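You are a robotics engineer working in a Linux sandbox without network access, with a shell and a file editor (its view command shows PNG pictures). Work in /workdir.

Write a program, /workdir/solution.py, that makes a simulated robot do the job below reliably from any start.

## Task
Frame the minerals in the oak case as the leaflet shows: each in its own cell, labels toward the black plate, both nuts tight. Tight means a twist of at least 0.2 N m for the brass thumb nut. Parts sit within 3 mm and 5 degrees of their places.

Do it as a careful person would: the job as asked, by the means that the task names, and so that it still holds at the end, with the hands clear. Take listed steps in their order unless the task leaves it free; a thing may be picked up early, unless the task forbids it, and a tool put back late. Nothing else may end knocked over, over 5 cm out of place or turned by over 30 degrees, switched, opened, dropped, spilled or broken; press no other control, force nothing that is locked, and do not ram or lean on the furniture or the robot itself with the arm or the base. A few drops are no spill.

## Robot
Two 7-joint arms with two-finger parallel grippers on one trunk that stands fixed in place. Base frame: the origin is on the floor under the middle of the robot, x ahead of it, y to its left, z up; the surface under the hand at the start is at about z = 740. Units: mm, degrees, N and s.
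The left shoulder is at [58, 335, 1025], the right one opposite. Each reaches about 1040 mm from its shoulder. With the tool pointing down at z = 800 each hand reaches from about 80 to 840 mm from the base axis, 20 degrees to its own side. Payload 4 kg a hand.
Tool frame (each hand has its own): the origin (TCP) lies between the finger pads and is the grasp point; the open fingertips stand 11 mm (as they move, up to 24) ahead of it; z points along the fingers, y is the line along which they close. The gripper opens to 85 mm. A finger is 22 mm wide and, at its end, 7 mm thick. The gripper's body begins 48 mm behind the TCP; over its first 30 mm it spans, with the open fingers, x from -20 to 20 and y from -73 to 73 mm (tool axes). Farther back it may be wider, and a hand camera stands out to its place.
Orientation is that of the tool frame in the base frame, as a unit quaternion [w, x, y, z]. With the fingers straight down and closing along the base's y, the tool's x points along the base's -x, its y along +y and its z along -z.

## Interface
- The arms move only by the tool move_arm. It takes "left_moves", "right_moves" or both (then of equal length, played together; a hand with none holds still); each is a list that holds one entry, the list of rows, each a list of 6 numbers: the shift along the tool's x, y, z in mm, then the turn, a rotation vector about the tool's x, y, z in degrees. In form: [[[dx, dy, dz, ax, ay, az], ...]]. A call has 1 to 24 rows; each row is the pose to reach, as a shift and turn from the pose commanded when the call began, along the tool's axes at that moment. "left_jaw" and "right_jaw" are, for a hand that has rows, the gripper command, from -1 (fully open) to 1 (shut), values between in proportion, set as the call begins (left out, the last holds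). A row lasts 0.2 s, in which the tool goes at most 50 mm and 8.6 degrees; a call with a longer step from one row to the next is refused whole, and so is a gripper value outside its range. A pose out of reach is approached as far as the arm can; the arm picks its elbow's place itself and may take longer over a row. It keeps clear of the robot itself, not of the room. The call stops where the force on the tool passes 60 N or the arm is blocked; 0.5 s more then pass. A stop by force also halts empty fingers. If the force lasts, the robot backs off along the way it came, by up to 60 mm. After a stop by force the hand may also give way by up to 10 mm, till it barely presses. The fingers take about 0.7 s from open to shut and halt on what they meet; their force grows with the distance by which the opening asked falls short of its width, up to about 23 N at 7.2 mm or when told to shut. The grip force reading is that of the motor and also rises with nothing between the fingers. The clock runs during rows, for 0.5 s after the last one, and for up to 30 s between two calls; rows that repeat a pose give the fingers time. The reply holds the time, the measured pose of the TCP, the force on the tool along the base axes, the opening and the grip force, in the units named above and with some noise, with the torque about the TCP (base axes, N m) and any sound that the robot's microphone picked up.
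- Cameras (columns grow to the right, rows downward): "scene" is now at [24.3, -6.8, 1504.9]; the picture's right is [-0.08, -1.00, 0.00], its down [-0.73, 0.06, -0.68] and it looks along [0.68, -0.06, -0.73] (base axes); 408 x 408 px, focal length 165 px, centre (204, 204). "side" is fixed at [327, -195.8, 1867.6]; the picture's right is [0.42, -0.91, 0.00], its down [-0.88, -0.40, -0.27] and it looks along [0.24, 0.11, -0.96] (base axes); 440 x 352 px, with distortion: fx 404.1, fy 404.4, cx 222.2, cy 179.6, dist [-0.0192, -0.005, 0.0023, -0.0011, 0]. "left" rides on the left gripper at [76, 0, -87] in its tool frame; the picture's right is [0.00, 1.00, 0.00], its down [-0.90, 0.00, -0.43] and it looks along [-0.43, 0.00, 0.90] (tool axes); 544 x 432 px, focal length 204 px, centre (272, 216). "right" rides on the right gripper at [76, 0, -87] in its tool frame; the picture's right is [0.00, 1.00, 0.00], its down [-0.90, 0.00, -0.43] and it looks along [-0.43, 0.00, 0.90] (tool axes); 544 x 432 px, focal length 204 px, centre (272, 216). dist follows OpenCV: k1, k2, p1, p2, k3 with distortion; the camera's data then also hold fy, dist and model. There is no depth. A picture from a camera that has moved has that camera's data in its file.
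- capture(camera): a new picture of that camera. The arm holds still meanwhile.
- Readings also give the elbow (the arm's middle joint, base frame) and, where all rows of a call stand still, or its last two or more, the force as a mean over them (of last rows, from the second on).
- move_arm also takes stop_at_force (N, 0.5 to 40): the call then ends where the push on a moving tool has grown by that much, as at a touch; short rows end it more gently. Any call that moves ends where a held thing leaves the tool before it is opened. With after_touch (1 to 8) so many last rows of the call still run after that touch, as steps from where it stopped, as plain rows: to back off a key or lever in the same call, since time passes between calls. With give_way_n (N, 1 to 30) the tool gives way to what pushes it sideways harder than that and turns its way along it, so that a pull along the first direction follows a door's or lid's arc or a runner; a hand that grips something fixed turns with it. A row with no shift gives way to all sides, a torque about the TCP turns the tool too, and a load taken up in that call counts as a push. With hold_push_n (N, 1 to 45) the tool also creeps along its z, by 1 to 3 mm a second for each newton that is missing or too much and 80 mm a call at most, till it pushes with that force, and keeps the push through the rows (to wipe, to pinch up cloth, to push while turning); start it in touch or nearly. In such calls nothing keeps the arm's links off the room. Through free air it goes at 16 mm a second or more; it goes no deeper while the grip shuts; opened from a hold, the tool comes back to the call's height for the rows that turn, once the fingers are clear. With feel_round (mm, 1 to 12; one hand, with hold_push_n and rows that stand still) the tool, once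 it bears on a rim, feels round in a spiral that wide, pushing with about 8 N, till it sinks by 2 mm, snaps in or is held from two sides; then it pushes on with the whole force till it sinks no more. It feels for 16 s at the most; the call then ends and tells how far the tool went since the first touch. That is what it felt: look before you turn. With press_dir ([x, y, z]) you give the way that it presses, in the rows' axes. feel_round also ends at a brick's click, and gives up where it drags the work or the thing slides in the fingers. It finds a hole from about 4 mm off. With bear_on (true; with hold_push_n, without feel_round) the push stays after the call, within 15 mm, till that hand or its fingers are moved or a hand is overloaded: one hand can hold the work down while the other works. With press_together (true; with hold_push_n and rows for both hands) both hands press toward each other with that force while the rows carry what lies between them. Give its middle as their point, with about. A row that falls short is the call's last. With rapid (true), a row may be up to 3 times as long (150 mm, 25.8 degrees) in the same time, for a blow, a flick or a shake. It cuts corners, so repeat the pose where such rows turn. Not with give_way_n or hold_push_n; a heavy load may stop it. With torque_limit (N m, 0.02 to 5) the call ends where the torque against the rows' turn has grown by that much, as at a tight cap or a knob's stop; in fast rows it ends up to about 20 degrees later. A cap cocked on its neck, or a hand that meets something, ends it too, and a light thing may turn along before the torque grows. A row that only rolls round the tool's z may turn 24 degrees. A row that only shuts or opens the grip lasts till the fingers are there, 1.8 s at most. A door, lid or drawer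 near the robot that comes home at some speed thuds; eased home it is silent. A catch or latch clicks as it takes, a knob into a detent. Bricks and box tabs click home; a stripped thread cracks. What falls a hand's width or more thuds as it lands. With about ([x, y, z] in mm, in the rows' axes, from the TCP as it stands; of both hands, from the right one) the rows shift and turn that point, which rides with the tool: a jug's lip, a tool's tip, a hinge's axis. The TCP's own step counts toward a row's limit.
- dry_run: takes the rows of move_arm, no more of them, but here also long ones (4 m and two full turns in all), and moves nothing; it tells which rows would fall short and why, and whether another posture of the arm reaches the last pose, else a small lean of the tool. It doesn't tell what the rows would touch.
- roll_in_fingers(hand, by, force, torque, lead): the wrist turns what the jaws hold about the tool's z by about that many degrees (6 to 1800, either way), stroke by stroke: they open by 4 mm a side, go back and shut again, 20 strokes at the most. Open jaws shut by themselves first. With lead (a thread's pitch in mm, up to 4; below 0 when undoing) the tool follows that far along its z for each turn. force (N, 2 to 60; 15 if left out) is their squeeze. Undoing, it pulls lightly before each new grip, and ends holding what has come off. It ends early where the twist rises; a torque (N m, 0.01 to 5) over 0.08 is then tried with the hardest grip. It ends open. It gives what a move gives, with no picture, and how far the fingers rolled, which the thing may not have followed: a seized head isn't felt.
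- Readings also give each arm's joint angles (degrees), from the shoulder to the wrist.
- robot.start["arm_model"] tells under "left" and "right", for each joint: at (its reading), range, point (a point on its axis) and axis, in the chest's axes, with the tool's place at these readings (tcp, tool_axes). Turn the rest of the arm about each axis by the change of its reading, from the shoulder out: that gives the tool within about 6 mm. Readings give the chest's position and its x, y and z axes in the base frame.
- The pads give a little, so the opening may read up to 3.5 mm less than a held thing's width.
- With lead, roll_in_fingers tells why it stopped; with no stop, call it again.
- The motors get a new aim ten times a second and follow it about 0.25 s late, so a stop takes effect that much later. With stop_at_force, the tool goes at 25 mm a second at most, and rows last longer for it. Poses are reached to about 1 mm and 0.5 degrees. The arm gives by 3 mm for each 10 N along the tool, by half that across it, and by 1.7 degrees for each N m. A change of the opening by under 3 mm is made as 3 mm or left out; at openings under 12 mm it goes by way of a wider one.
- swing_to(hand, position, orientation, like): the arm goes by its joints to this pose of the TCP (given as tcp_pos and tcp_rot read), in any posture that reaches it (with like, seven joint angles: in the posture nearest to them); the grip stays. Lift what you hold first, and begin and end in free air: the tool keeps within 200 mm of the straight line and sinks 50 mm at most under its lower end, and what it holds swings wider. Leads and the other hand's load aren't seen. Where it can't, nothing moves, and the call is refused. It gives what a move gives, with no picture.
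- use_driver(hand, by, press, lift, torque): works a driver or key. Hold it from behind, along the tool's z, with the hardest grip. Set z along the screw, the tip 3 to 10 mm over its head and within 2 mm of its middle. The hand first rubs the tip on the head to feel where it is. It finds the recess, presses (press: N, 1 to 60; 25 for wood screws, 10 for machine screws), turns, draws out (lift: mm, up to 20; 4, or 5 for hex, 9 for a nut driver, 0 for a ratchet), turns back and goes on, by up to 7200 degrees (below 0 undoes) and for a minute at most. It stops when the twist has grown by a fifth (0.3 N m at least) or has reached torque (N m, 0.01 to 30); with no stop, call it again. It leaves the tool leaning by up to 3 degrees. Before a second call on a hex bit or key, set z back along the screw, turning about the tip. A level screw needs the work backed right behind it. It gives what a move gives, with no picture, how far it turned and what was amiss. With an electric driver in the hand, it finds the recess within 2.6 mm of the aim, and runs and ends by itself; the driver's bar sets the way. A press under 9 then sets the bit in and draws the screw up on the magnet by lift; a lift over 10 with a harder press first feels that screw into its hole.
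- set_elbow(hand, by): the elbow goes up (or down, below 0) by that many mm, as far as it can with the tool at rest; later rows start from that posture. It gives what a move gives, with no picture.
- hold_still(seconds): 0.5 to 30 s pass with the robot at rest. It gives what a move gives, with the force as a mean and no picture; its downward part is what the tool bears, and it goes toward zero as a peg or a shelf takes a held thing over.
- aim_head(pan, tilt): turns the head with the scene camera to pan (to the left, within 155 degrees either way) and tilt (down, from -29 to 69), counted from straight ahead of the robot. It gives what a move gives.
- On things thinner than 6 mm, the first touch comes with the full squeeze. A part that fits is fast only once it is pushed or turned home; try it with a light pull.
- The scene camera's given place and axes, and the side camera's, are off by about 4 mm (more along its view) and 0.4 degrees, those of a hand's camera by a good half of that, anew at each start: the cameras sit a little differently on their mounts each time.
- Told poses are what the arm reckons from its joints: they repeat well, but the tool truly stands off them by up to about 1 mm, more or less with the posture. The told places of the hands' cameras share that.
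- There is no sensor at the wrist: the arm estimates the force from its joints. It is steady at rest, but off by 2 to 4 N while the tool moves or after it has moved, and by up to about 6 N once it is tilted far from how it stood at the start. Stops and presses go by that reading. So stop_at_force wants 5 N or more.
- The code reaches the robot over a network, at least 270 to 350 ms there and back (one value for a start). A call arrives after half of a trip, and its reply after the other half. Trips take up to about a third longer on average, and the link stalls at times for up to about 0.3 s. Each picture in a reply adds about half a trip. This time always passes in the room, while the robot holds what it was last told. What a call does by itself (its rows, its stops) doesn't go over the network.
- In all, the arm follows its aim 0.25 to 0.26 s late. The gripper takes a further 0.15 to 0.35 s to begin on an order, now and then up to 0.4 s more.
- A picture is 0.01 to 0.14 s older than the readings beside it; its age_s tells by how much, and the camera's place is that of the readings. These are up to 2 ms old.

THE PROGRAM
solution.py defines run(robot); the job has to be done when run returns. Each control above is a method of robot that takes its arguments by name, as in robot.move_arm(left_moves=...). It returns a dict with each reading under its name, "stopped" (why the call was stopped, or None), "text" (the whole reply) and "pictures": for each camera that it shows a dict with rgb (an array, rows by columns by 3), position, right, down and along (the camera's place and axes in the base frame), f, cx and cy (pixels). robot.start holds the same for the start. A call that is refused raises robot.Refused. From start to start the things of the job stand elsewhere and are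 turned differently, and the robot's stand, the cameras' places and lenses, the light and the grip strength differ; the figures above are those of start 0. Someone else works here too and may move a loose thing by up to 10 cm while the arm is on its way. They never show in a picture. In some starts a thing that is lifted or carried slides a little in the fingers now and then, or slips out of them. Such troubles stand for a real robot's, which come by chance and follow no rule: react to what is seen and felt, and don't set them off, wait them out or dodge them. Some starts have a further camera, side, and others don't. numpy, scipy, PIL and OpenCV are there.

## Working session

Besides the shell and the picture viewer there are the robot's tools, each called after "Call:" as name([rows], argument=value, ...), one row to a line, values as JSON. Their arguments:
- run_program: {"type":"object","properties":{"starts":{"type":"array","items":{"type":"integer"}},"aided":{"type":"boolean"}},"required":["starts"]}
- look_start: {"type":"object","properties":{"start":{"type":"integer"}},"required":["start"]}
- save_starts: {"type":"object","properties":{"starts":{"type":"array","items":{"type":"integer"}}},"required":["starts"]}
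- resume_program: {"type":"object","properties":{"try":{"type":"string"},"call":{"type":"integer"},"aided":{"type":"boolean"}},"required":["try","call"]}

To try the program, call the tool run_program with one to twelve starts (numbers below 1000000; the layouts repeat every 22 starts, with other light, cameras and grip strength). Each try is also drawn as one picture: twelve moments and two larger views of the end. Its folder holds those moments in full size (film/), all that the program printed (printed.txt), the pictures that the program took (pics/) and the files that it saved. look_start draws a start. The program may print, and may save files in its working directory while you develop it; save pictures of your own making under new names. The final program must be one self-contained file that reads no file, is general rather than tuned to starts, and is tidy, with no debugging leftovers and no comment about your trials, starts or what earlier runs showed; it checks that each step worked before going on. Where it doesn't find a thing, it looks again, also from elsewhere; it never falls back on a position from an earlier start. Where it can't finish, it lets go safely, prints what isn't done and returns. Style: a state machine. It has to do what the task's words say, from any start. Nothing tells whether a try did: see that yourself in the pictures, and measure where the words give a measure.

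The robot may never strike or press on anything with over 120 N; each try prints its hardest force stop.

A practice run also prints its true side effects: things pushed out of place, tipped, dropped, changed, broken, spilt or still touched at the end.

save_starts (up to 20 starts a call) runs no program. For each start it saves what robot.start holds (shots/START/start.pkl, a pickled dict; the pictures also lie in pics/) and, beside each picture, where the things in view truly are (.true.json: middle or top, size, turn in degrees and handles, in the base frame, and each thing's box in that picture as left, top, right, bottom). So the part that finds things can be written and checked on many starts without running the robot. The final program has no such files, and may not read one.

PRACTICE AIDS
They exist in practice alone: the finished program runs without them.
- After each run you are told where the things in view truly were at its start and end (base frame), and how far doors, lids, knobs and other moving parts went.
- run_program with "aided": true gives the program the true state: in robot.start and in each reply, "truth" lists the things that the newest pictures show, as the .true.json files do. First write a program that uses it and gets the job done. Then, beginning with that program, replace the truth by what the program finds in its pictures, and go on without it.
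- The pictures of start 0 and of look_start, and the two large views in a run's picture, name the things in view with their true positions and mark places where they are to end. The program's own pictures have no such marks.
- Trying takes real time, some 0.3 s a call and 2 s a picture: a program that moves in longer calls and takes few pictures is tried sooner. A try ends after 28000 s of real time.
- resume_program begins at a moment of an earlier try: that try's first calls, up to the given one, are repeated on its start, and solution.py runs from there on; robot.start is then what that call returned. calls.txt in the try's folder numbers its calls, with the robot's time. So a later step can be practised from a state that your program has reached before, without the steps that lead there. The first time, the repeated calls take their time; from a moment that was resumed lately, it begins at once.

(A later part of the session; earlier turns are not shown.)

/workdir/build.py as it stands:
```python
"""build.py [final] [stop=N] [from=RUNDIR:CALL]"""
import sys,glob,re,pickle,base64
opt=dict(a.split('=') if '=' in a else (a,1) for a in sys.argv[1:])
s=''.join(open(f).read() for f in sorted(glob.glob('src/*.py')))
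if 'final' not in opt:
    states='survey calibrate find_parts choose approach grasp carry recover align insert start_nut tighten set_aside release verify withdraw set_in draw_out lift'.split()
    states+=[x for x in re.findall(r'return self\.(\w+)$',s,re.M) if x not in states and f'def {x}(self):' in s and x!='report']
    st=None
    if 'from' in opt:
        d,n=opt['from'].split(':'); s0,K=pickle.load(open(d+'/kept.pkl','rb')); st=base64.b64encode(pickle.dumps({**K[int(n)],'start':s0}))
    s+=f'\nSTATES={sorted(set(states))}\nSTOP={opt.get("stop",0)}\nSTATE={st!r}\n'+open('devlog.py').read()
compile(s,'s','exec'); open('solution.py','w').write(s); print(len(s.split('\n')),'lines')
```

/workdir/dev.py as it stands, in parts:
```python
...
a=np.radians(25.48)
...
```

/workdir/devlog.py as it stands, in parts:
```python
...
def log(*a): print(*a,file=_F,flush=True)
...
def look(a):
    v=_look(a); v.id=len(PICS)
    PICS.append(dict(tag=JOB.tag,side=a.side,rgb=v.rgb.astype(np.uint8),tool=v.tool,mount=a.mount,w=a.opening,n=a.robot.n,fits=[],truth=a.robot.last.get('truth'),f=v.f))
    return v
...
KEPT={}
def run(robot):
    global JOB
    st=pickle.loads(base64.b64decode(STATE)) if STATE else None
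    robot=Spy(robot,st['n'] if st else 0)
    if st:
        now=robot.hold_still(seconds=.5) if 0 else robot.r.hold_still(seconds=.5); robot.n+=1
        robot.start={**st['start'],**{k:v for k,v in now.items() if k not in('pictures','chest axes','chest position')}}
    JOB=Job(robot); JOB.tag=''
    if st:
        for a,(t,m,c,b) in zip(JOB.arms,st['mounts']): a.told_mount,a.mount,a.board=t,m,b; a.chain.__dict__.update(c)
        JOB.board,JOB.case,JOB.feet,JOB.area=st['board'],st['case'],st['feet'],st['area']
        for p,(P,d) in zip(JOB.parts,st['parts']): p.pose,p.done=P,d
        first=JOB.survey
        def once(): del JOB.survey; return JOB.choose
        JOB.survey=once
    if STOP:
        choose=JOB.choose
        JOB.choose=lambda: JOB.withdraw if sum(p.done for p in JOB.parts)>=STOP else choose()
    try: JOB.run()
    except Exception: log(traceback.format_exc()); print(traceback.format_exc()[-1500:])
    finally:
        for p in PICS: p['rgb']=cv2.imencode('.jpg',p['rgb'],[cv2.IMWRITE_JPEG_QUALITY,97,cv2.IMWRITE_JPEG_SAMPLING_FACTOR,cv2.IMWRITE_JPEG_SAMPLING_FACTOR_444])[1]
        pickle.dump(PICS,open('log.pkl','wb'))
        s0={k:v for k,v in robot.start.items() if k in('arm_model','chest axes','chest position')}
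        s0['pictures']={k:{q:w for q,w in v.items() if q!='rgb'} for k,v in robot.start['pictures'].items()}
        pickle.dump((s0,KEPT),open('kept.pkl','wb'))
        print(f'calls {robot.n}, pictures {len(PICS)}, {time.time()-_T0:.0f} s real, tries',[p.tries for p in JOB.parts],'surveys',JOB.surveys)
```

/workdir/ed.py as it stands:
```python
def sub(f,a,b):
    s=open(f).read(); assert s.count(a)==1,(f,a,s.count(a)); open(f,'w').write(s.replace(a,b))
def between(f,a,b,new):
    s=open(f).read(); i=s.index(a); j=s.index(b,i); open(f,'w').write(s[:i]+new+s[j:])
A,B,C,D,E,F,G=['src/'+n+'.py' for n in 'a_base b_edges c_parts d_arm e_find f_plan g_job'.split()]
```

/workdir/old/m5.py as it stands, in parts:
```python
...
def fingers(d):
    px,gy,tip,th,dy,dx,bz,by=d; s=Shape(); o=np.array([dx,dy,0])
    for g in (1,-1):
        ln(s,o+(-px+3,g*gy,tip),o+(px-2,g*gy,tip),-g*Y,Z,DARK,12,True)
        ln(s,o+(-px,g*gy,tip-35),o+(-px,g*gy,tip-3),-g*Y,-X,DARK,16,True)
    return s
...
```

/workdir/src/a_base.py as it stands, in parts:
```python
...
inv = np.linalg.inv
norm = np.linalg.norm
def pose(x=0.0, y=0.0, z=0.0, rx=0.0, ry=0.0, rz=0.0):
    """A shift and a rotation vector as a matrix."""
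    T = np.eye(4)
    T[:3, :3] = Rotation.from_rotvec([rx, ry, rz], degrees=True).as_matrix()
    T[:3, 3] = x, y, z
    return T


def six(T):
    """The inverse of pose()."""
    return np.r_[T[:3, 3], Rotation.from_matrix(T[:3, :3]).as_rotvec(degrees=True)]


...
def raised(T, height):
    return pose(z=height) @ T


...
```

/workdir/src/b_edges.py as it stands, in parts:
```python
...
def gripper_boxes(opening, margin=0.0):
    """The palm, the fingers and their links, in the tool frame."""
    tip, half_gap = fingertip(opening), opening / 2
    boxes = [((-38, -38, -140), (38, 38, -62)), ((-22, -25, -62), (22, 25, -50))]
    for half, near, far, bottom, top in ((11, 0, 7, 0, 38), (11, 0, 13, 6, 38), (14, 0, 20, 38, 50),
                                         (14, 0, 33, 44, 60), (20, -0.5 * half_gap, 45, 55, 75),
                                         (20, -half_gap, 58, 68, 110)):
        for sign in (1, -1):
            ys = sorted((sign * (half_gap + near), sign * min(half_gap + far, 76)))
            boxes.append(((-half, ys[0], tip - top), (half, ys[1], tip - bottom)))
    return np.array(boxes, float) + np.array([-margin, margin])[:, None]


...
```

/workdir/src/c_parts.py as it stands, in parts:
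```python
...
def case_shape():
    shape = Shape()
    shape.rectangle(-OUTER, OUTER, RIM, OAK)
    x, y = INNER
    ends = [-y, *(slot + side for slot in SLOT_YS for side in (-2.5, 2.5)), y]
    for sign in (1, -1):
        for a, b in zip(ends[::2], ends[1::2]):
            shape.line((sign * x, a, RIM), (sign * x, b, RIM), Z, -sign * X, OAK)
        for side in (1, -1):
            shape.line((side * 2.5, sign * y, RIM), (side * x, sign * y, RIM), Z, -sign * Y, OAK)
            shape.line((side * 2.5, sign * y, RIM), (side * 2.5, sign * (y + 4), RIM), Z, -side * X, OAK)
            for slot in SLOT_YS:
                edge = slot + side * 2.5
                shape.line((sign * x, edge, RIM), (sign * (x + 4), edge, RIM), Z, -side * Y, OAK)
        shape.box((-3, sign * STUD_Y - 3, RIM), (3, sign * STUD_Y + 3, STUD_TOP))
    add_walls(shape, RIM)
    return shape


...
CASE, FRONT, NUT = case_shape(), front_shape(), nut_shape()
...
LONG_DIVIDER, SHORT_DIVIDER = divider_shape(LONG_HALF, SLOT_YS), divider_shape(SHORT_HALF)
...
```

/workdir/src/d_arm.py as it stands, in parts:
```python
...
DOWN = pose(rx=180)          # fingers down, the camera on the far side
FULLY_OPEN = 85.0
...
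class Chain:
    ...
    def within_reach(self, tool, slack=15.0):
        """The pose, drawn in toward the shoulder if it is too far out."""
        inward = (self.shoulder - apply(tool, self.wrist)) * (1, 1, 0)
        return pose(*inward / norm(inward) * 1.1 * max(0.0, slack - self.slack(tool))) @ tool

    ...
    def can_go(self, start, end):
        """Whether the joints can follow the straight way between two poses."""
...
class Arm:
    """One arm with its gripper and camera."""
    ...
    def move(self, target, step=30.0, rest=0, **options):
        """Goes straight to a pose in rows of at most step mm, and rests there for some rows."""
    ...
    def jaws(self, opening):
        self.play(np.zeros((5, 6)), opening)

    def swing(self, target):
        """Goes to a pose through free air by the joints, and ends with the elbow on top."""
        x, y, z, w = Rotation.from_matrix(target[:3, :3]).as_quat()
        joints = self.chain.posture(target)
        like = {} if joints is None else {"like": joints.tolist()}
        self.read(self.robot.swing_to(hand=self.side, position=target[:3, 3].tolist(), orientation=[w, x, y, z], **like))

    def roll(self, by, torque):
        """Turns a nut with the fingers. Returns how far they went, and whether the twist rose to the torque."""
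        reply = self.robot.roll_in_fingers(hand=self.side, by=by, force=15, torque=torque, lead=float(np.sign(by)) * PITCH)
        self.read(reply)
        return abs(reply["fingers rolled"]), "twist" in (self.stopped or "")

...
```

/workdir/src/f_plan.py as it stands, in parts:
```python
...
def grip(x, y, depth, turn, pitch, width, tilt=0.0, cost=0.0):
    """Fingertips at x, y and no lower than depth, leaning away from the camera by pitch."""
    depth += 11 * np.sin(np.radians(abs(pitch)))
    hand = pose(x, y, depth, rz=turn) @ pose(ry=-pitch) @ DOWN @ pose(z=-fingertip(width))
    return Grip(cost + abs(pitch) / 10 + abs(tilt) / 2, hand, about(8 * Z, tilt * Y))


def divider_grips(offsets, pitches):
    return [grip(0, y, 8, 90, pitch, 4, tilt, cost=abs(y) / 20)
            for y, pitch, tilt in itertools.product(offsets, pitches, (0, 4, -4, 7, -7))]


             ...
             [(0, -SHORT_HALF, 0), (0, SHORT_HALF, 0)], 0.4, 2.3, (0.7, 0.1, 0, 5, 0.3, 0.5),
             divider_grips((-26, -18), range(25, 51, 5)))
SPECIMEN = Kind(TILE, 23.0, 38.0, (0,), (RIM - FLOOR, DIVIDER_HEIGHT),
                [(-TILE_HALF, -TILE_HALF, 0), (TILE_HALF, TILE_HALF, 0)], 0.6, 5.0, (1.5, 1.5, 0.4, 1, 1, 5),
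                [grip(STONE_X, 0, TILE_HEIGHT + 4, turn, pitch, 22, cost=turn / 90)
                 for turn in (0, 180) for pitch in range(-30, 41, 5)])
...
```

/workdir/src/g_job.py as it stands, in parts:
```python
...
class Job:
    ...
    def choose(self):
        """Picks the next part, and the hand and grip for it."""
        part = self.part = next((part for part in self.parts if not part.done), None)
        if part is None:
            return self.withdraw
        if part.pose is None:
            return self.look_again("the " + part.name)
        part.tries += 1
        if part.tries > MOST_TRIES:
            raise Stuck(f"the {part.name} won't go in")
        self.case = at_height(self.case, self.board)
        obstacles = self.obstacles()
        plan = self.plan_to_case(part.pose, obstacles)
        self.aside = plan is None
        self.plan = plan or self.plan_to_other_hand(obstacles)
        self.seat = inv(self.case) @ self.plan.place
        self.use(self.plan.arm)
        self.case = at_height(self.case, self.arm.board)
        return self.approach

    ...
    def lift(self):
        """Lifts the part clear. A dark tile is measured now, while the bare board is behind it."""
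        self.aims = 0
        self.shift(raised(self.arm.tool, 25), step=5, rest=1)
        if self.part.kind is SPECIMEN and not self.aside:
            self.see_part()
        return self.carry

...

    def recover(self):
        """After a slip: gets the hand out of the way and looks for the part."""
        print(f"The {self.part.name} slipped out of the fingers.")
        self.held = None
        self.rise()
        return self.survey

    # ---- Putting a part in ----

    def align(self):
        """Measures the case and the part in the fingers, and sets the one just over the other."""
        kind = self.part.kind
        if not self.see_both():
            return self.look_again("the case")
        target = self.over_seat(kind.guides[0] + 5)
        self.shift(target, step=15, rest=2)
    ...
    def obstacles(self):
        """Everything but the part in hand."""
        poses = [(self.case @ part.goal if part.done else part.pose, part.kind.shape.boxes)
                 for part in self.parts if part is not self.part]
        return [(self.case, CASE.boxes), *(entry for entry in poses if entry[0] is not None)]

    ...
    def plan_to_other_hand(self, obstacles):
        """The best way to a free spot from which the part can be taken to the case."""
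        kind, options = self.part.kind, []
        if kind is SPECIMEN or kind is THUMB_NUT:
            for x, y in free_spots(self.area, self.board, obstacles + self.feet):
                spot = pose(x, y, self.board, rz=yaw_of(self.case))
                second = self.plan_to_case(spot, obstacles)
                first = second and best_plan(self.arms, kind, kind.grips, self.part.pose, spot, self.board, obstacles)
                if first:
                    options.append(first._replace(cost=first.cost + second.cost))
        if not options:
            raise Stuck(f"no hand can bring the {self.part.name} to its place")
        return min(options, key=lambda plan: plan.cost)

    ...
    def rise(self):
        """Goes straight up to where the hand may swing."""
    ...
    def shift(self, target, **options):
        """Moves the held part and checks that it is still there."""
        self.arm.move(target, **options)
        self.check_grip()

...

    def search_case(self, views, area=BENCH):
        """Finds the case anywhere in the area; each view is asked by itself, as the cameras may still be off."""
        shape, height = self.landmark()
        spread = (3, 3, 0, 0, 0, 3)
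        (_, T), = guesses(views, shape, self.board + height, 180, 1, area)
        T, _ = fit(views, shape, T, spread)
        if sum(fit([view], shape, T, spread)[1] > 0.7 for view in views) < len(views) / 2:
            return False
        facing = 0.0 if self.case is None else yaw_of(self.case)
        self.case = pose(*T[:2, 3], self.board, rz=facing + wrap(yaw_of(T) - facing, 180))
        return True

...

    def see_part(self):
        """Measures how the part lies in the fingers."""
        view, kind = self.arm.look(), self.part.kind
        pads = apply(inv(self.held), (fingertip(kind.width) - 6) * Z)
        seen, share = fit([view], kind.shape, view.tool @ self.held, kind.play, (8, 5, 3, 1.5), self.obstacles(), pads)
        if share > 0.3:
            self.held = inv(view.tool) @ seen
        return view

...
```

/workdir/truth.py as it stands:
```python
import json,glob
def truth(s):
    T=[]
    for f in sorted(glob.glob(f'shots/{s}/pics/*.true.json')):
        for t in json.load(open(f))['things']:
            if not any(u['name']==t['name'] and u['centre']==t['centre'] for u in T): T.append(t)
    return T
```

View /workdir/v/a.png

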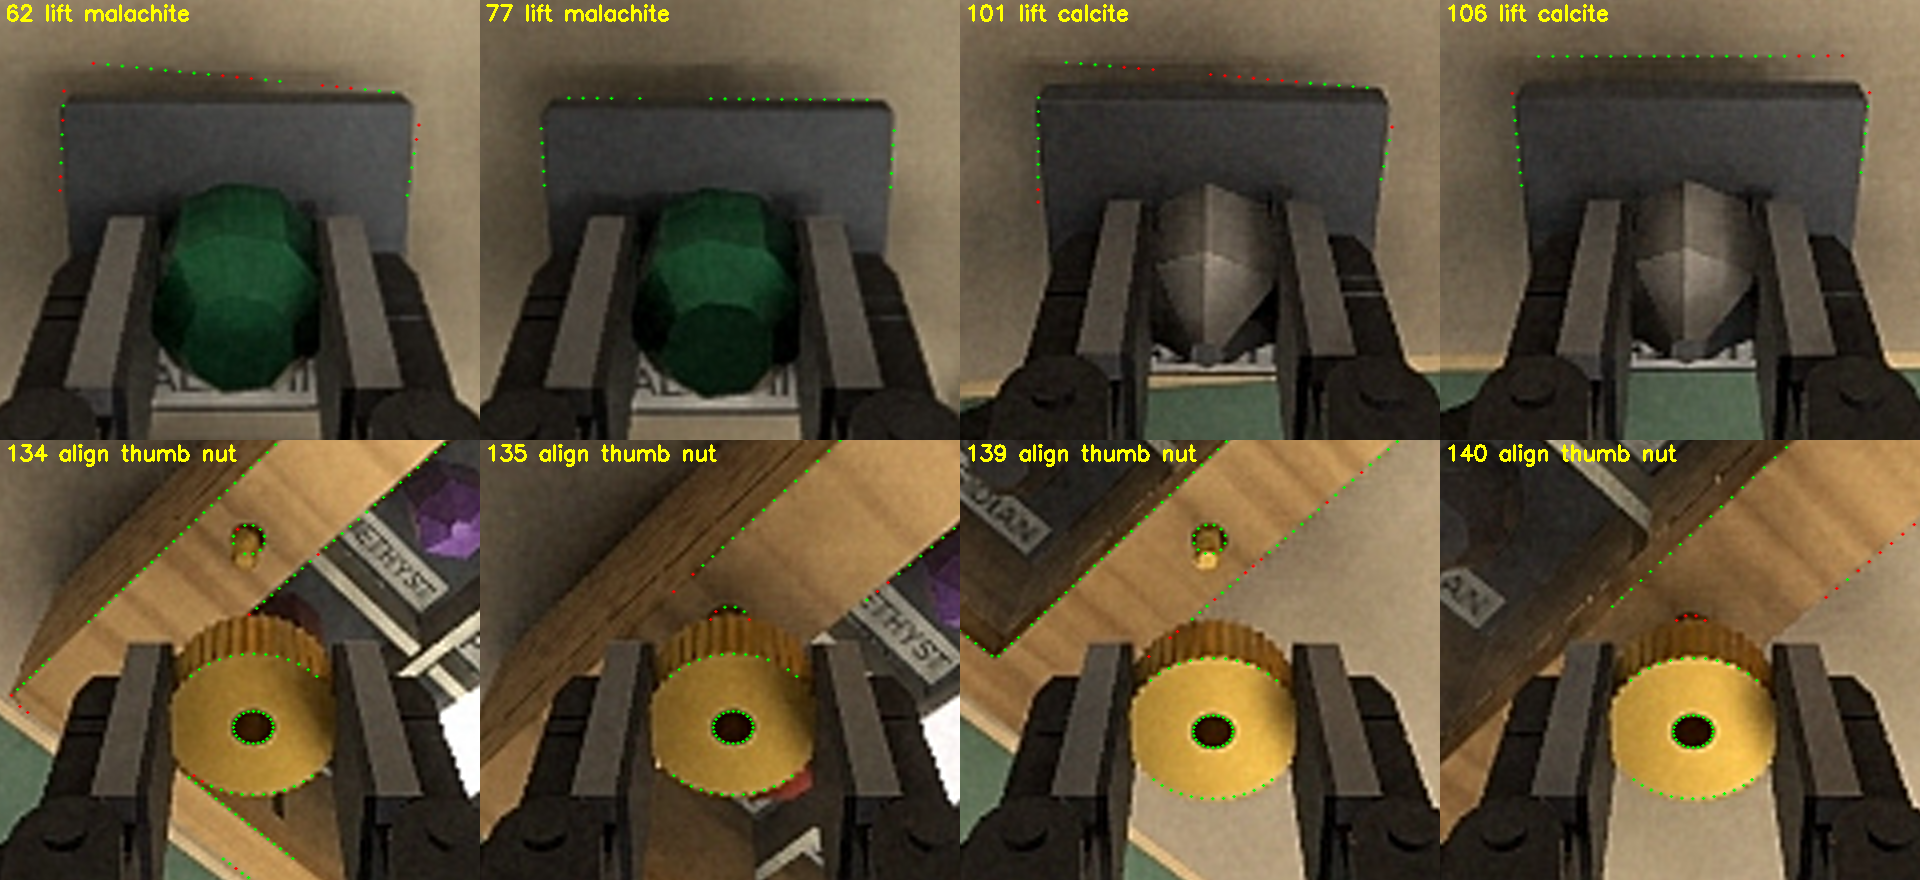

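```bash
cd /workdir && cp -r src old/src_032 && python - <<'EOF'
from ed import *
between(B,'    for half, near, far, bottom, top in','        for sign in (1, -1):\n            ys','''    for half, near, far, bottom, top in ((11, 0, 7, 0, 38), (11, 0, 13, 6, 38), (14, 0, 20, 38, 50), (14, 0, 33, 46, 62),
                                         (20, -0.5 * half_gap, 39, 58, 75), (20, -half_gap, 47, 68, 85),
                                         (20, -half_gap, 62 - 0.7 * half_gap, 80, 110)):
''')
between(C,'FEET = ','\n\n\n','''FEET = {shape: [((-10.5, y - 7, 0), (10.5, y + 7, 8)) for y in (-half, half)]
        for shape, half in ((LONG_DIVIDER, 90), (SHORT_DIVIDER, 40))}''')
sub(F,'return [grip(0, y, 8, 90, pitch, 4, tilt','return [grip(0, y, 3.5, 90, pitch, 4, tilt')
sub(F,'divider_grips((-26, -18), range(25, 51, 5))','divider_grips((-17,), range(25, 51, 5))')
sub(F,'TILE_HEIGHT + 4, turn','TILE_HEIGHT + 2.5, turn')
sub(G,'''        """Lifts the part clear. A dark tile is measured now, while the bare board is behind it."""
        self.aims = 0
        self.shift(raised(self.arm.tool, 25), step=5, rest=1)
        if self.part.kind is SPECIMEN and not self.aside:
            self.see_part()
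''','''        """Lifts the part clear. A dark tile is measured first, while the bare board is behind it."""
        self.aims = 0
        if self.part.kind is SPECIMEN and not self.aside:
            self.see_part((4, 2, 1.5))
        self.shift(raised(self.arm.tool, 25), step=5)
''')
sub(G,'def see_part(self):','def see_part(self, reaches=(8, 5, 3, 1.5)):')
sub(G,'kind.play, (8, 5, 3, 1.5), self','kind.play, reaches, self')
sub(G,'''        return [(self.case, CASE.boxes), *(entry''','''        return [(self.case, CASE.boxes), *self.feet, *(entry''')
sub(G,'obstacles + self.feet','obstacles')
between(G,'    def recover','    # ---- Putting','''    def recover(self):
        """After a slip: looks down on the spot from several sides and finds how the part lies."""
        print(f"The {self.part.name} slipped out of the fingers.")
        spot, self.held = (self.arm.tool @ self.held)[:2, 3], None
        self.rise()
        self.arm.jaws(FULLY_OPEN)
        views = self.look_round(spot)
        self.part.done = True
        return self.choose

''')
sub(G,'''    def search_case(self''','''    def look_round(self, spot):
        """Views of a spot on the board from several sides."""
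        arm, views = self.arm, []
        ahead = spot - arm.chain.shoulder[:2]
        for turn, back in ((-85, 110), (-25, 170), (0, 40), (25, 170), (85, 110)):
            bearing = np.degrees(np.arctan2(ahead[1], ahead[0])) + turn
            arm.go(arm.chain.within_reach(pose(*spot, self.board, rz=bearing) @ pose(-back, 0, 160, ry=-25) @ DOWN))
            views.append(arm.look())
        return views

    def search_case(self''')
sub(D,'''    def roll(self''','''    def go(self, target):
        """Goes to a pose through free air, straight if the joints can follow."""
        if self.chain.can_go(self.tool, target):
            self.move(target, rest=2)
        else:
            self.swing(target)

    def roll(self''')
sub('devlog.py','def run(robot):','''_play=Arm.play; RNG=np.random.default_rng()
def play(a,rows,opening=None,**o):
    j=JOB; i=j.parts.index(j.part) if j.part else -1
    if i in DROP and j.held is not None and j.tag.startswith('carry'):
        far=norm((a.tool[:3,:3]@np.asarray(rows[-1][:3]))[:2])>70; f=DROP[i]
        if (f<0)!=far:
            del DROP[i]; k=max(1,min(len(rows)-1,int(abs(f)*(len(rows)-2*far)))); _play(a,rows[:k]); log('  DROP',f)
            _play(a,[six(inv(pose(*rows[k-1]))@pose(*r)) for r in rows[k:k+3]],a.opening+14); _play(a,np.zeros((2,6))); _play(a,np.zeros((5,6)),0); return
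    _play(a,rows,opening,**o)
Arm.play=play
def run(robot):''')
sub('devlog.py',"    JOB=Job(robot); JOB.tag=''\n","""    JOB=Job(robot); JOB.tag=''
    global DROP
    DROP={i:(RNG.uniform(*f) if isinstance(f,tuple) else f) for i,f in DROP.items()}
    if SKIP:
        fp=JOB.find_parts
        def find():
            r=fp()
            for i in SKIP:
                p=JOB.parts[i]
                if not p.done: p.done=True; p.goal=inv(JOB.case)@(p.pose if p.pose is not None else pose())
            return r
        JOB.find_parts=find
""")
sub('build.py',"STATE={st!r}\\n'","STATE={st!r}\\nDROP={opt.get(\"drop\",\"{}\")}\\nSKIP={opt.get(\"skip\",\"()\")}\\n'")
EOF
cat tplan.py | head -40; python build.py 'drop={i:(.1,.95) for i in range(6,15)}' stop=12 && timeout 500 python tplan.py | cut -c1-200 | tail -24
```

```text
exec(open('dev.py').read()); exec(open('src/f_plan.py').read())
from truth import truth
import sys,time,types
names=['amethyst','pyrite','malachite','rose','jasper','lapis','calcite','obsidian']
for s in (map(int,sys.argv[1:]) if sys.argv[1:] else range(22)):
    T=truth(s); st=ld(f'shots/{s}/start.pkl'); t0=time.time()
    arms=[Arm(types.SimpleNamespace(start=st),x) for x in ('left','right')]
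    get=lambda n:[pose(t['centre'][0],t['centre'][1],749,rz=t['yaw']+90) for t in T if t['name'].startswith(n)]
    C=get('oak spec')[0]
    parts=[[LONG,get('long')[0],pose(z=FLOOR)]]+[[SHORT,P,pose(y=y,z=FLOOR,rz=90)] for P,y in zip(sorted(get('short'),key=lambda P:P[1,3]),SLOT_YS)]
    parts+=[[SPECIMEN,get(n)[0],pose(31 if i<4 else -31,93-62*(i%4),FLOOR)] for i,n in enumerate(names)]
    parts+=[[GLAZED,get('glazed')[0],pose(z=RIM)]]+[[THUMB_NUT,P,pose(y=y,z=60)] for P,y in zip(get('brass'),(136,-136))]
    out=[]; area=cv2.convexHull(np.float32([p[1][:2,3] for p in parts]))[:,0]; fixed=[(p[1],[((-18,-100 if p[0] is LONG else -50,0),(18,100 if p[0] is LONG else 50,7))]) for p in parts[:4]]
    for p in parts:
        k=p[0]; obs=[(C,CASE.boxes)]+[(q[1],q[0].shape.boxes) for q in parts if q is not p]
        G=k.grips[:1] if k is THUMB_NUT else k.grips
        def d(pl):
            H=pl.grip.hand; tipp=apply(H,(0,0,fingertip(k.width)))
            pitch=np.degrees(np.arcsin(H[2,0])); turn=yaw_of(pl.place@H)-yaw_of(C)
            sl=min(pl.arm.chain.slack(pl.start@pl.grip.tilt@H),pl.arm.chain.slack(raised(pl.place@H,60)))
            return f"{pl.arm.side[0].upper()}{turn:.0f}/{pitch:.0f}"+(f"y{tipp[1]:.0f}" if abs(tipp[1])>1 else '')+(f't{abs(np.degrees(pl.grip.tilt[0,2])):.0f}' if abs(pl.grip.tilt[0,2])>.01 else '')+(f"s{sl:.0f}" if sl<30 else '')
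        pl=best_plan(arms,k,G,p[1],C@p[2],749,obs)
        if pl: out.append(d(pl))
        else:
            best=None
            sp=free_spots(area,749,obs+fixed+[(C,[((-74,-148,0),(74,148,46))])])
            for x,y in sp:
                S=pose(x,y,749,rz=yaw_of(C))
                b=best_plan(arms,k,G,S,C@p[2],749,obs); a=b and best_plan(arms,k,k.grips,p[1],S,749,obs)
                if a and (best is None or a.cost+b.cost<best[0]): best=(a.cost+b.cost,a,b,S)
            out.append(f'[{len(sp)} {d(best[1])} {apply(inv(C),best[3][:3,3])[:2].round()} {d(best[2])}]' if best else 'NONE%d'%len(sp))
        p[1]=C@p[2]
    print(s,' '.join(out).replace('-0','0'),round(time.time()-t0,1))
1430 lines
0 R90/15 R0/25y-17 R0/25y-17 L0/25y-17 L0/0 R0/0 L0/10 [16 L0/0 [-53. 197.] R0/0] L0/0 L0/0 L0/0 L0/10 R90/20 R0/0 R0/0 1.1
1 R90/15 R0/25y-17 R0/25y-17 L0/25y-17 L0/0 L0/0 L0/0 L0/5 L0/0 L0/0 L0/0 L0/0 R90/20 R0/0 R0/0 0.2
2 L-90/20 NONE2 L0/35y-17s10 L0/25y-17s17 L0/0 L0/0 L0/0 L0/5 L0/0 L0/0 L0/0 L0/0 R90/20 [179 L-45/10 [-64. 313.] L0/0] R0/0 5.3
3 R90/15 R0/25y-17s30 L0/30y-17 L0/25y-17 L0/0 L0/0 L0/0 L0/10 L0/0 L0/0 L0/0 L0/0 R90/20 R0/0 R0/0 0.2
4 R90/15 R0/25y-17 R0/25y-17 L0/25y-17 L0/0 R0/0 L0/10 R0/10s24 L0/0 L0/0 R0/0 R0/10 R90/20 R0/0 R0/0 0.2
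5 R90/15 R0/25y-17 R0/25y-17 L0/25y-17 L0/0 L0/0 L0/0 L0/10 L0/0 L0/0 L0/0 L0/0 R90/20 R0/0 R0/0 0.2
6 R90/15 R0/25y-17 R0/25y-17 L0/25y-17s16 L0/0 R0/0 L0/10 [21 L0/0 [-48. 191.] R0/0] L0/0 L0/0 L0/0 L0/10 R90/20 R0/0 R0/0 1.3
7 R90/15 R0/25y-17 L0/30y-17 L0/25y-17 L0/0 R0/0 L0/0 L0/10 L0/0 L0/0 L0/0 L0/5 R90/20 R0/0 R0/0 0.2
8 R90/15 R0/25y-17 R0/25y-17 R0/35y-17t4s11 L0/0 L0/0 L0/10 L0/10 L0/0 L0/10 L0/0 L0/0 R90/20 [181 L0/10 [-58. 214.] L0/0] R0/0 5.2
9 R90/20 R0/25y-17s17 R0/35y-17s12 L0/25y-17t4s15 L0/0 L0/0 L0/10 L0/10s18 L0/0 L0/0 L0/0 L0/5 R90/20 R0/0s16 R0/0 0.2
10 L-90/15 L0/35y-17s9 L0/25y-17 L0/25y-17 L0/0 L0/0 L0/0 L0/0 L0/0 L0/0 L0/0 L0/0 R90/20 [181 L-45/10 [-66. 290.] L0/0] R0/0 5.4
11 R90/15 R0/25y-17s13 L0/30y-17 L0/25y-17 L0/0 R0/0 L0/5 L0/10s24 L0/0 L0/0 L0/0 L0/5 R90/20 R0/0 R0/0 0.2
12 R90/15 R0/25y-17 R0/25y-17 L0/25y-17s13 L0/0 R0/0 L0/5 L0/10s24 L0/0 L0/0 L0/0 L0/5 R90/20 R0/0 R0/0 0.2
13 R90/15 R0/25y-17s27 R0/25y-17 R0/35y-17s19 L0/10 R0/0 L0/25 [18 L0/0 [-56. 202.] R0/0] L0/0 L0/10 R0/5 R0/20 R90/20 R0/0 R0/0 0.9
14 R90/15 R0/25y-17s23 R0/25y-17s20 L0/25y-17 L0/0 R0/0 L0/10 L0/10s15 L0/0 L0/0 L0/0 L0/10 R90/20 R0/0 R0/0 0.3
15 R90/15 R0/25y-17 R0/25y-17 L0/25y-17 L0/0 L0/0 L0/0 L0/10 L0/0 L0/0 L0/0 L0/0 R90/20 R0/0 R0/0 0.2
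16 R90/15 R0/25y-17 R0/25y-17 R0/35y-17s22 L0/0 L0/0 L0/5 L0/10 L0/0 L0/5 L0/0 L0/0 R90/20 R0/0s27 R0/0 0.2
17 R90/15 R0/25y-17s24 R0/25y-17s26 L0/30y-17s11 L0/0 R0/0 L0/15 [20 L0/0 [-47. 192.] R0/0] L0/0 L0/0 L0/5 L0/15 R90/20 R0/0 R0/0 1.0
18 R90/15 R0/25y-17 R0/25y-17 R0/25y-17 L0/0 R0/0 L0/5 L0/10 L0/0 L0/0 L0/0 L0/5 R90/20 R0/0 R0/0 0.2
19 R90/15 R0/25y-17s23 R0/25y-17 L0/30y-17s24 L0/0 R0/0 L0/20 R0/10s18 L0/0 L0/0 R0/0 R0/15 R90/20 R0/0 R0/0 0.2
20 L-90/15 R0/25y-17s15 L0/25y-17 L0/25y-17 L0/0 L0/0 L0/0 L0/0 L0/0 L0/0 L0/0 L0/0 R90/20 R0/0s12 R0/0 0.2
21 R90/15 R0/25y-17 R0/25y-17 R0/35y-17s11 L0/0 R0/0 L0/15 [19 L0/0 [-57. 202.] R0/0] L0/0 L0/5 L0/5 L0/15 R90/20 R0/0 R0/0 0.9
```

```bash
cd /workdir && ls && wc -l src/* && cat src/a_base.py src/b_edges.py
```

```text
build.py
cal0.pkl
cal5.pkl
dev.py
devlog.py
ed.py
lg.py
m1.py
m3h.py
mont.py
old
pics
reach.py
runs
s2cal.pkl
s2g.pkl
s2hover.pkl
s2j.pkl
s2long.pkl
s2n.pkl
shots
solution.py
src
st.py
start0
t.py
tfind.py
tiles2.pkl
tplan.py
truth.py
v
x1.py
x2.py
x3.py
x4.py
x5.py
xb.py
xlib.py
   79 src/a_base.py
  222 src/b_edges.py
  103 src/c_parts.py
  147 src/d_arm.py
  115 src/e_find.py
  107 src/f_plan.py
  533 src/g_job.py
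 1306 total
import contextlib
import functools
import itertools
from collections import namedtuple

import cv2
import numpy as np
from scipy.optimize import linear_sum_assignment
from scipy.spatial.transform import Rotation

# ----------------------------------------------------------------------------
# Poses: 4 x 4 matrices, mm and degrees
# ----------------------------------------------------------------------------

X, Y, Z = np.eye(3)
inv = np.linalg.inv
norm = np.linalg.norm


def pose(x=0.0, y=0.0, z=0.0, rx=0.0, ry=0.0, rz=0.0):
    """A shift and a rotation vector as a matrix."""
    T = np.eye(4)
    T[:3, :3] = Rotation.from_rotvec([rx, ry, rz], degrees=True).as_matrix()
    T[:3, 3] = x, y, z
    return T


def six(T):
    """The inverse of pose()."""
    return np.r_[T[:3, 3], Rotation.from_matrix(T[:3, :3]).as_rotvec(degrees=True)]


def apply(T, points):
    return np.asarray(points, float) @ T[:3, :3].T + T[:3, 3]


def yaw_of(T):
    return np.degrees(np.arctan2(T[1, 0], T[0, 0]))


def lean_of(T):
    """The angle between a frame's z axis and the vertical."""
    return np.degrees(np.arccos(np.clip(T[2, 2], -1, 1)))


def wrap(angle, period=360.0):
    return (angle + period / 2) % period - period / 2


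def at_height(T, z):
    return pose(z=z - T[2, 3]) @ T


def raised(T, height):
    return pose(z=height) @ T


def frame(axes, origin):
    """The pose with the nearest true rotation to these x, y and z axes."""
    u, _, vt = np.linalg.svd(np.transpose(axes))
    T = pose(*origin)
    T[:3, :3] = u @ vt
    return T


def about(point, turn):
    """A turn (a rotation vector) about a point."""
    T = np.eye(4)
    T[:3, :3] = cv2.Rodrigues(np.radians(np.asarray(turn, float)))[0]
    T[:3, 3] = point - T[:3, :3] @ point
    return T


def gap(A, B):
    """The distance and the angle between two poses."""
    step = six(inv(A) @ B)
    return norm(step[:3]), norm(step[3:])


# ----------------------------------------------------------------------------
# Fitting edge models to pictures
# ----------------------------------------------------------------------------

FAINTEST_EDGE = 2.5          # the least change of brightness across an edge
EDGE_NOISE = 0.6             # pixels


class Shape:
    """Points on a thing's edges, in its own frame, and the boxes it is made of.

    Each point lies between two faces. Its tint weighs red, green and blue so
    that the first face (for an outline: the whole body) outshines what is next to it;
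    with a tint of zero any change of colour counts. A thin thing also has a shape
    for what lies beyond its ends, where its edges must not go on.
    """

    def __init__(self):
        self.rows = np.zeros((0, 13))
        self.beyond = None
        self.boxes = []

    def add(self, points, face, side, tint, outline=False):
        parts = [np.broadcast_to(np.asarray(v, float), np.shape(points)) for v in (points, face, side, tint)]
        self.rows = np.r_[self.rows, np.c_[np.hstack(parts), np.full(len(points), outline)]]

    def line(self, a, b, face, side, tint, outline=False, step=2.5, trim=1.2):
        a, b = np.asarray(a, float), np.asarray(b, float)
        length = norm(b - a)
        along = np.linspace(trim, length - trim, max(2, int(length / step)))
        self.add(a + np.outer(along / length, b - a), face, side, tint, outline)

    def rectangle(self, low, high, z, tint, face=Z, hole=False, **how):
        (x0, y0), (x1, y1), out = low, high, -1 if hole else 1
        for a, b, side in (((x0, y0), (x1, y0), -Y), ((x0, y1), (x1, y1), Y),
                           ((x0, y0), (x0, y1), -X), ((x1, y0), (x1, y1), X)):
            self.line((*a, z), (*b, z), face, out * side, tint, **how)

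    def circle(self, centre, radius, tint, face=Z, hole=False, outline=False, count=24):
        angles = np.arange(count) * 2 * np.pi / count
        out = np.c_[np.cos(angles), np.sin(angles), 0 * angles]
        self.add(centre + radius * out, face, -out if hole else out, tint, outline)

    def box(self, low, high):
        self.boxes.append((low, high))


def hidden(points, eye, T, boxes):
    """Which points lie behind one of the boxes (given in the frame T) as seen from the eye."""
    if not len(boxes):
        return np.zeros(len(points), bool)
    boxes, back = np.asarray(boxes, float), inv(T)
    start = apply(back, points)[:, None]
    ray = apply(back, eye) - start
    ray[np.abs(ray) < 1e-9] = 1e-9
    a, b = (boxes[:, 0] - start) / ray, (boxes[:, 1] - start) / ray
    enter, leave = np.minimum(a, b).max(2), np.maximum(a, b).min(2)
    return ((enter < leave) & (leave > 0) & (enter < 1)).any(1)


class View:
    """A hand camera's picture with the poses of the camera and the tool."""

    def __init__(self, picture, tool, mount, opening):
        self.rgb = picture["rgb"].astype(np.float32)
        self.smooth = cv2.GaussianBlur(160 * (self.rgb / 160) ** 2.2, (0, 0), 0.7)
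        self.f = picture["f"]
        self.centre = np.array([picture["cx"], picture["cy"]]) - 0.5
        self.tool, self.camera, self.opening = tool, tool @ mount, opening

    def project(self, points, camera=None):
        local = apply(inv(self.camera if camera is None else camera), points)
        return self.centre + self.f * local[..., :2] / np.maximum(local[..., 2:], 1e-3)

    def colours(self, pixels):
        """The picture at pixel places of the shape (n, m, 2)."""
        return cv2.remap(self.smooth, pixels.astype(np.float32), None, cv2.INTER_CUBIC,
                         borderMode=cv2.BORDER_REPLICATE)

    def sees(self, points, blockers=(), gripper=True, border=4):
        pixels, size = self.project(points), np.array(self.rgb.shape[1::-1])
        seen = ((pixels > border) & (pixels < size - 1 - border)).all(1)
        if gripper:
            blockers = [*blockers, (self.tool, gripper_boxes(self.opening, margin=2.5))]
        for T, boxes in blockers:
            seen &= ~hidden(points, self.camera[:3, 3], T, boxes)
        return seen


class Match:
    """The places in a view where the edges of a shape, expected at T, show."""

    def __init__(self, view, shape, T, reach, blockers=(), gripper=True):
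        rows, eye = shape.rows, apply(inv(T), view.camera[:3, 3])
        points, face, side = rows[:, :3], rows[:, 3:6], rows[:, 6:9]
        outline = rows[:, 12] > 0
        sight = (eye - points) / norm(eye - points, axis=1, keepdims=True)
        first, second = (face * sight).sum(1), (side * sight).sum(1)
        use = np.where(outline, first * second < 0, first > 0.15)
        use &= view.sees(apply(T, points + 0.3 * (face + side)), [*blockers, (T, shape.boxes)], gripper)
        self.view, self.expected = view, int(use.sum())
        self.index, self.points = np.flatnonzero(use), points[use]
        self.pixels = self.normals = np.zeros((0, 2))
        if not self.expected:
            return
        inward = -(side + face * outline[:, None])[use]
        pixels = view.project(apply(T, self.points))
        along = view.project(apply(T, self.points + 0.1 * np.cross(face, side)[use])) - pixels
        along /= norm(along, axis=1, keepdims=True) + 1e-12
        normals = along[:, ::-1] * [1, -1]
        normals *= np.sign(((view.project(apply(T, self.points + 0.1 * inward)) - pixels) * normals).sum(1))[:, None]
        steps = np.arange(-reach - 1, reach + 1.01, 0.5)
        lines = pixels[:, None] + steps[:, None] * normals[:, None]
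        colour = sum(view.colours(lines + k * along[:, None]) for k in (-1, 0, 1)) / 3
        change, tints = colour[:, 2:] - colour[:, :-2], rows[use, None, 9:12]
        slope = np.where(tints.any(2), (change * tints).sum(2), 0.6 * norm(change, axis=2))
        left, middle, right = slope[:, :-2], slope[:, 1:-1], slope[:, 2:]
        peaks = np.where((middle >= left) & (middle > right), middle, 0)
        best = (peaks / (1 + 0.5 * (steps[2:-2] / reach) ** 2)).argmax(1)
        pick = np.arange(len(best)), best
        offset = steps[2:-2][best] + 0.25 * (left[pick] - right[pick]) / np.minimum(
            left[pick] - 2 * middle[pick] + right[pick], -1e-6)
        found = peaks[pick] > FAINTEST_EDGE
        self.index, self.points, self.normals = self.index[found], self.points[found], normals[found]
        self.pixels = (pixels + offset[:, None] * normals)[found]

    def misses(self, T, camera=None):
        """By how many pixels the shape at T misses each edge."""
        return ((self.view.project(apply(T, self.points), camera) - self.pixels) * self.normals).sum(1)


def solve(misses, prior, start, scale):
    """Robust least squares of pixel misses and a weighted prior, by Gauss-Newton steps."""
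    value = np.array(start, float)
    for _ in range(5):
        miss, held = misses(value), prior(value)
        nudges = value + 1e-3 * np.eye(len(value))
        weight = 1 / (1 + (miss / scale) ** 2) / EDGE_NOISE
        slopes = np.array([np.r_[(misses(v) - miss) * weight, prior(v) - held] for v in nudges]).T * 1e3
        step = np.linalg.lstsq(slopes, -np.r_[miss * weight, held], rcond=None)[0]
        value += step
        if np.abs(step).max() < 0.01:
            break
    return value


def fit(views, shape, T, spread, reaches=(5, 3, 1.5), blockers=(), centre=(0, 0, 0)):
    """Refines the pose T; spread tells how far it may be shifted, and turned about the centre.

    Returns the pose and the share of the expected edge points that agree with it.
    """
    spread = np.asarray(spread, float)
    basis = np.eye(6)[spread > 0]
    value = np.zeros(len(basis))

    def placed(v):
        step = v @ basis
        return T @ pose(*step[:3]) @ about(np.asarray(centre, float), step[3:])

    for reach in reaches:
        matches = [Match(view, shape, placed(value), reach, blockers) for view in views]
        if sum(len(m.points) for m in matches) < 12:
            return T, 0.0
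        value = solve(lambda v: np.concatenate([m.misses(placed(v)) for m in matches]),
                      lambda v: v / spread[spread > 0], value, 0.4 * reach)
    agree = sum((np.abs(m.misses(placed(value))) < 0.7).sum() for m in matches)
    return placed(value), agree / sum(m.expected for m in matches)


def best_fit(views, shape, T, spread, nudges, blockers=()):
    """The best of the fits that begin at T and at T changed by each of the nudges, either way."""
    starts = [T, *(T @ pose(*sign * np.asarray(nudge)) for nudge in nudges for sign in (1, -1))]
    fits = [fit(views, shape, start, spread, blockers=blockers) for start in starts]
    best = max(fits, key=lambda result: result[1])
    return best if best[1] > fits[0][1] + 0.03 else fits[0]


def fingertip(opening):
    """How far the fingertips stand ahead of the TCP."""
    return np.sqrt(57.5 ** 2 - (opening / 2 - 5.7) ** 2) - 33.0


def gripper_boxes(opening, margin=0.0):
    """The palm, the fingers and their links, in the tool frame."""
    tip, half_gap = fingertip(opening), opening / 2
    boxes = [((-38, -38, -140), (38, 38, -62)), ((-22, -25, -62), (22, 25, -50))]
    for half, near, far, bottom, top in ((11, 0, 7, 0, 38), (11, 0, 13, 6, 38), (14, 0, 20, 38, 50), (14, 0, 33, 46, 62),
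                                         (20, -0.5 * half_gap, 39, 58, 75), (20, -half_gap, 47, 68, 85),
                                         (20, -half_gap, 62 - 0.7 * half_gap, 80, 110)):
        for sign in (1, -1):
            ys = sorted((sign * (half_gap + near), sign * min(half_gap + far, 76)))
            boxes.append(((-half, ys[0], tip - top), (half, ys[1], tip - bottom)))
    return np.array(boxes, float) + np.array([-margin, margin])[:, None]


def calibrate(views, told_mount, shape, T):
    """Finds the camera's true mount and the pose of a level thing from views from several sides.

    The unknowns are the thing's place and yaw, the mount's error, and a small error of the arm in each view.
    """
    spread = np.r_[10, 10, 10, 5, [2.5] * 3, [0.3] * 3, np.tile([0.25] * 3 + [0.04] * 3, len(views))]
    value = np.zeros(len(spread))

    def unpack(v):
        mount = told_mount @ pose(*v[4:10])
        cameras = [view.tool @ pose(*error) @ mount for view, error in zip(views, v[10:].reshape(-1, 6))]
        return T @ pose(*v[:3], rz=v[3]), mount, cameras

    def misses(v):
        placed, _, cameras = unpack(v)
        return np.concatenate([match.misses(placed, camera) for match, camera in zip(matches, cameras)])

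    for reach in (8, 5, 3, 1.5):
        placed, _, cameras = unpack(value)
        for view, camera in zip(views, cameras):
            view.camera = camera
        matches = [Match(view, shape, placed, reach) for view in views]
        value = solve(misses, lambda v: v / spread, value, 0.4 * reach)
    share = (np.abs(misses(value)) < 0.7).sum() / max(1, sum(match.expected for match in matches))
    return *unpack(value)[:2], share
```

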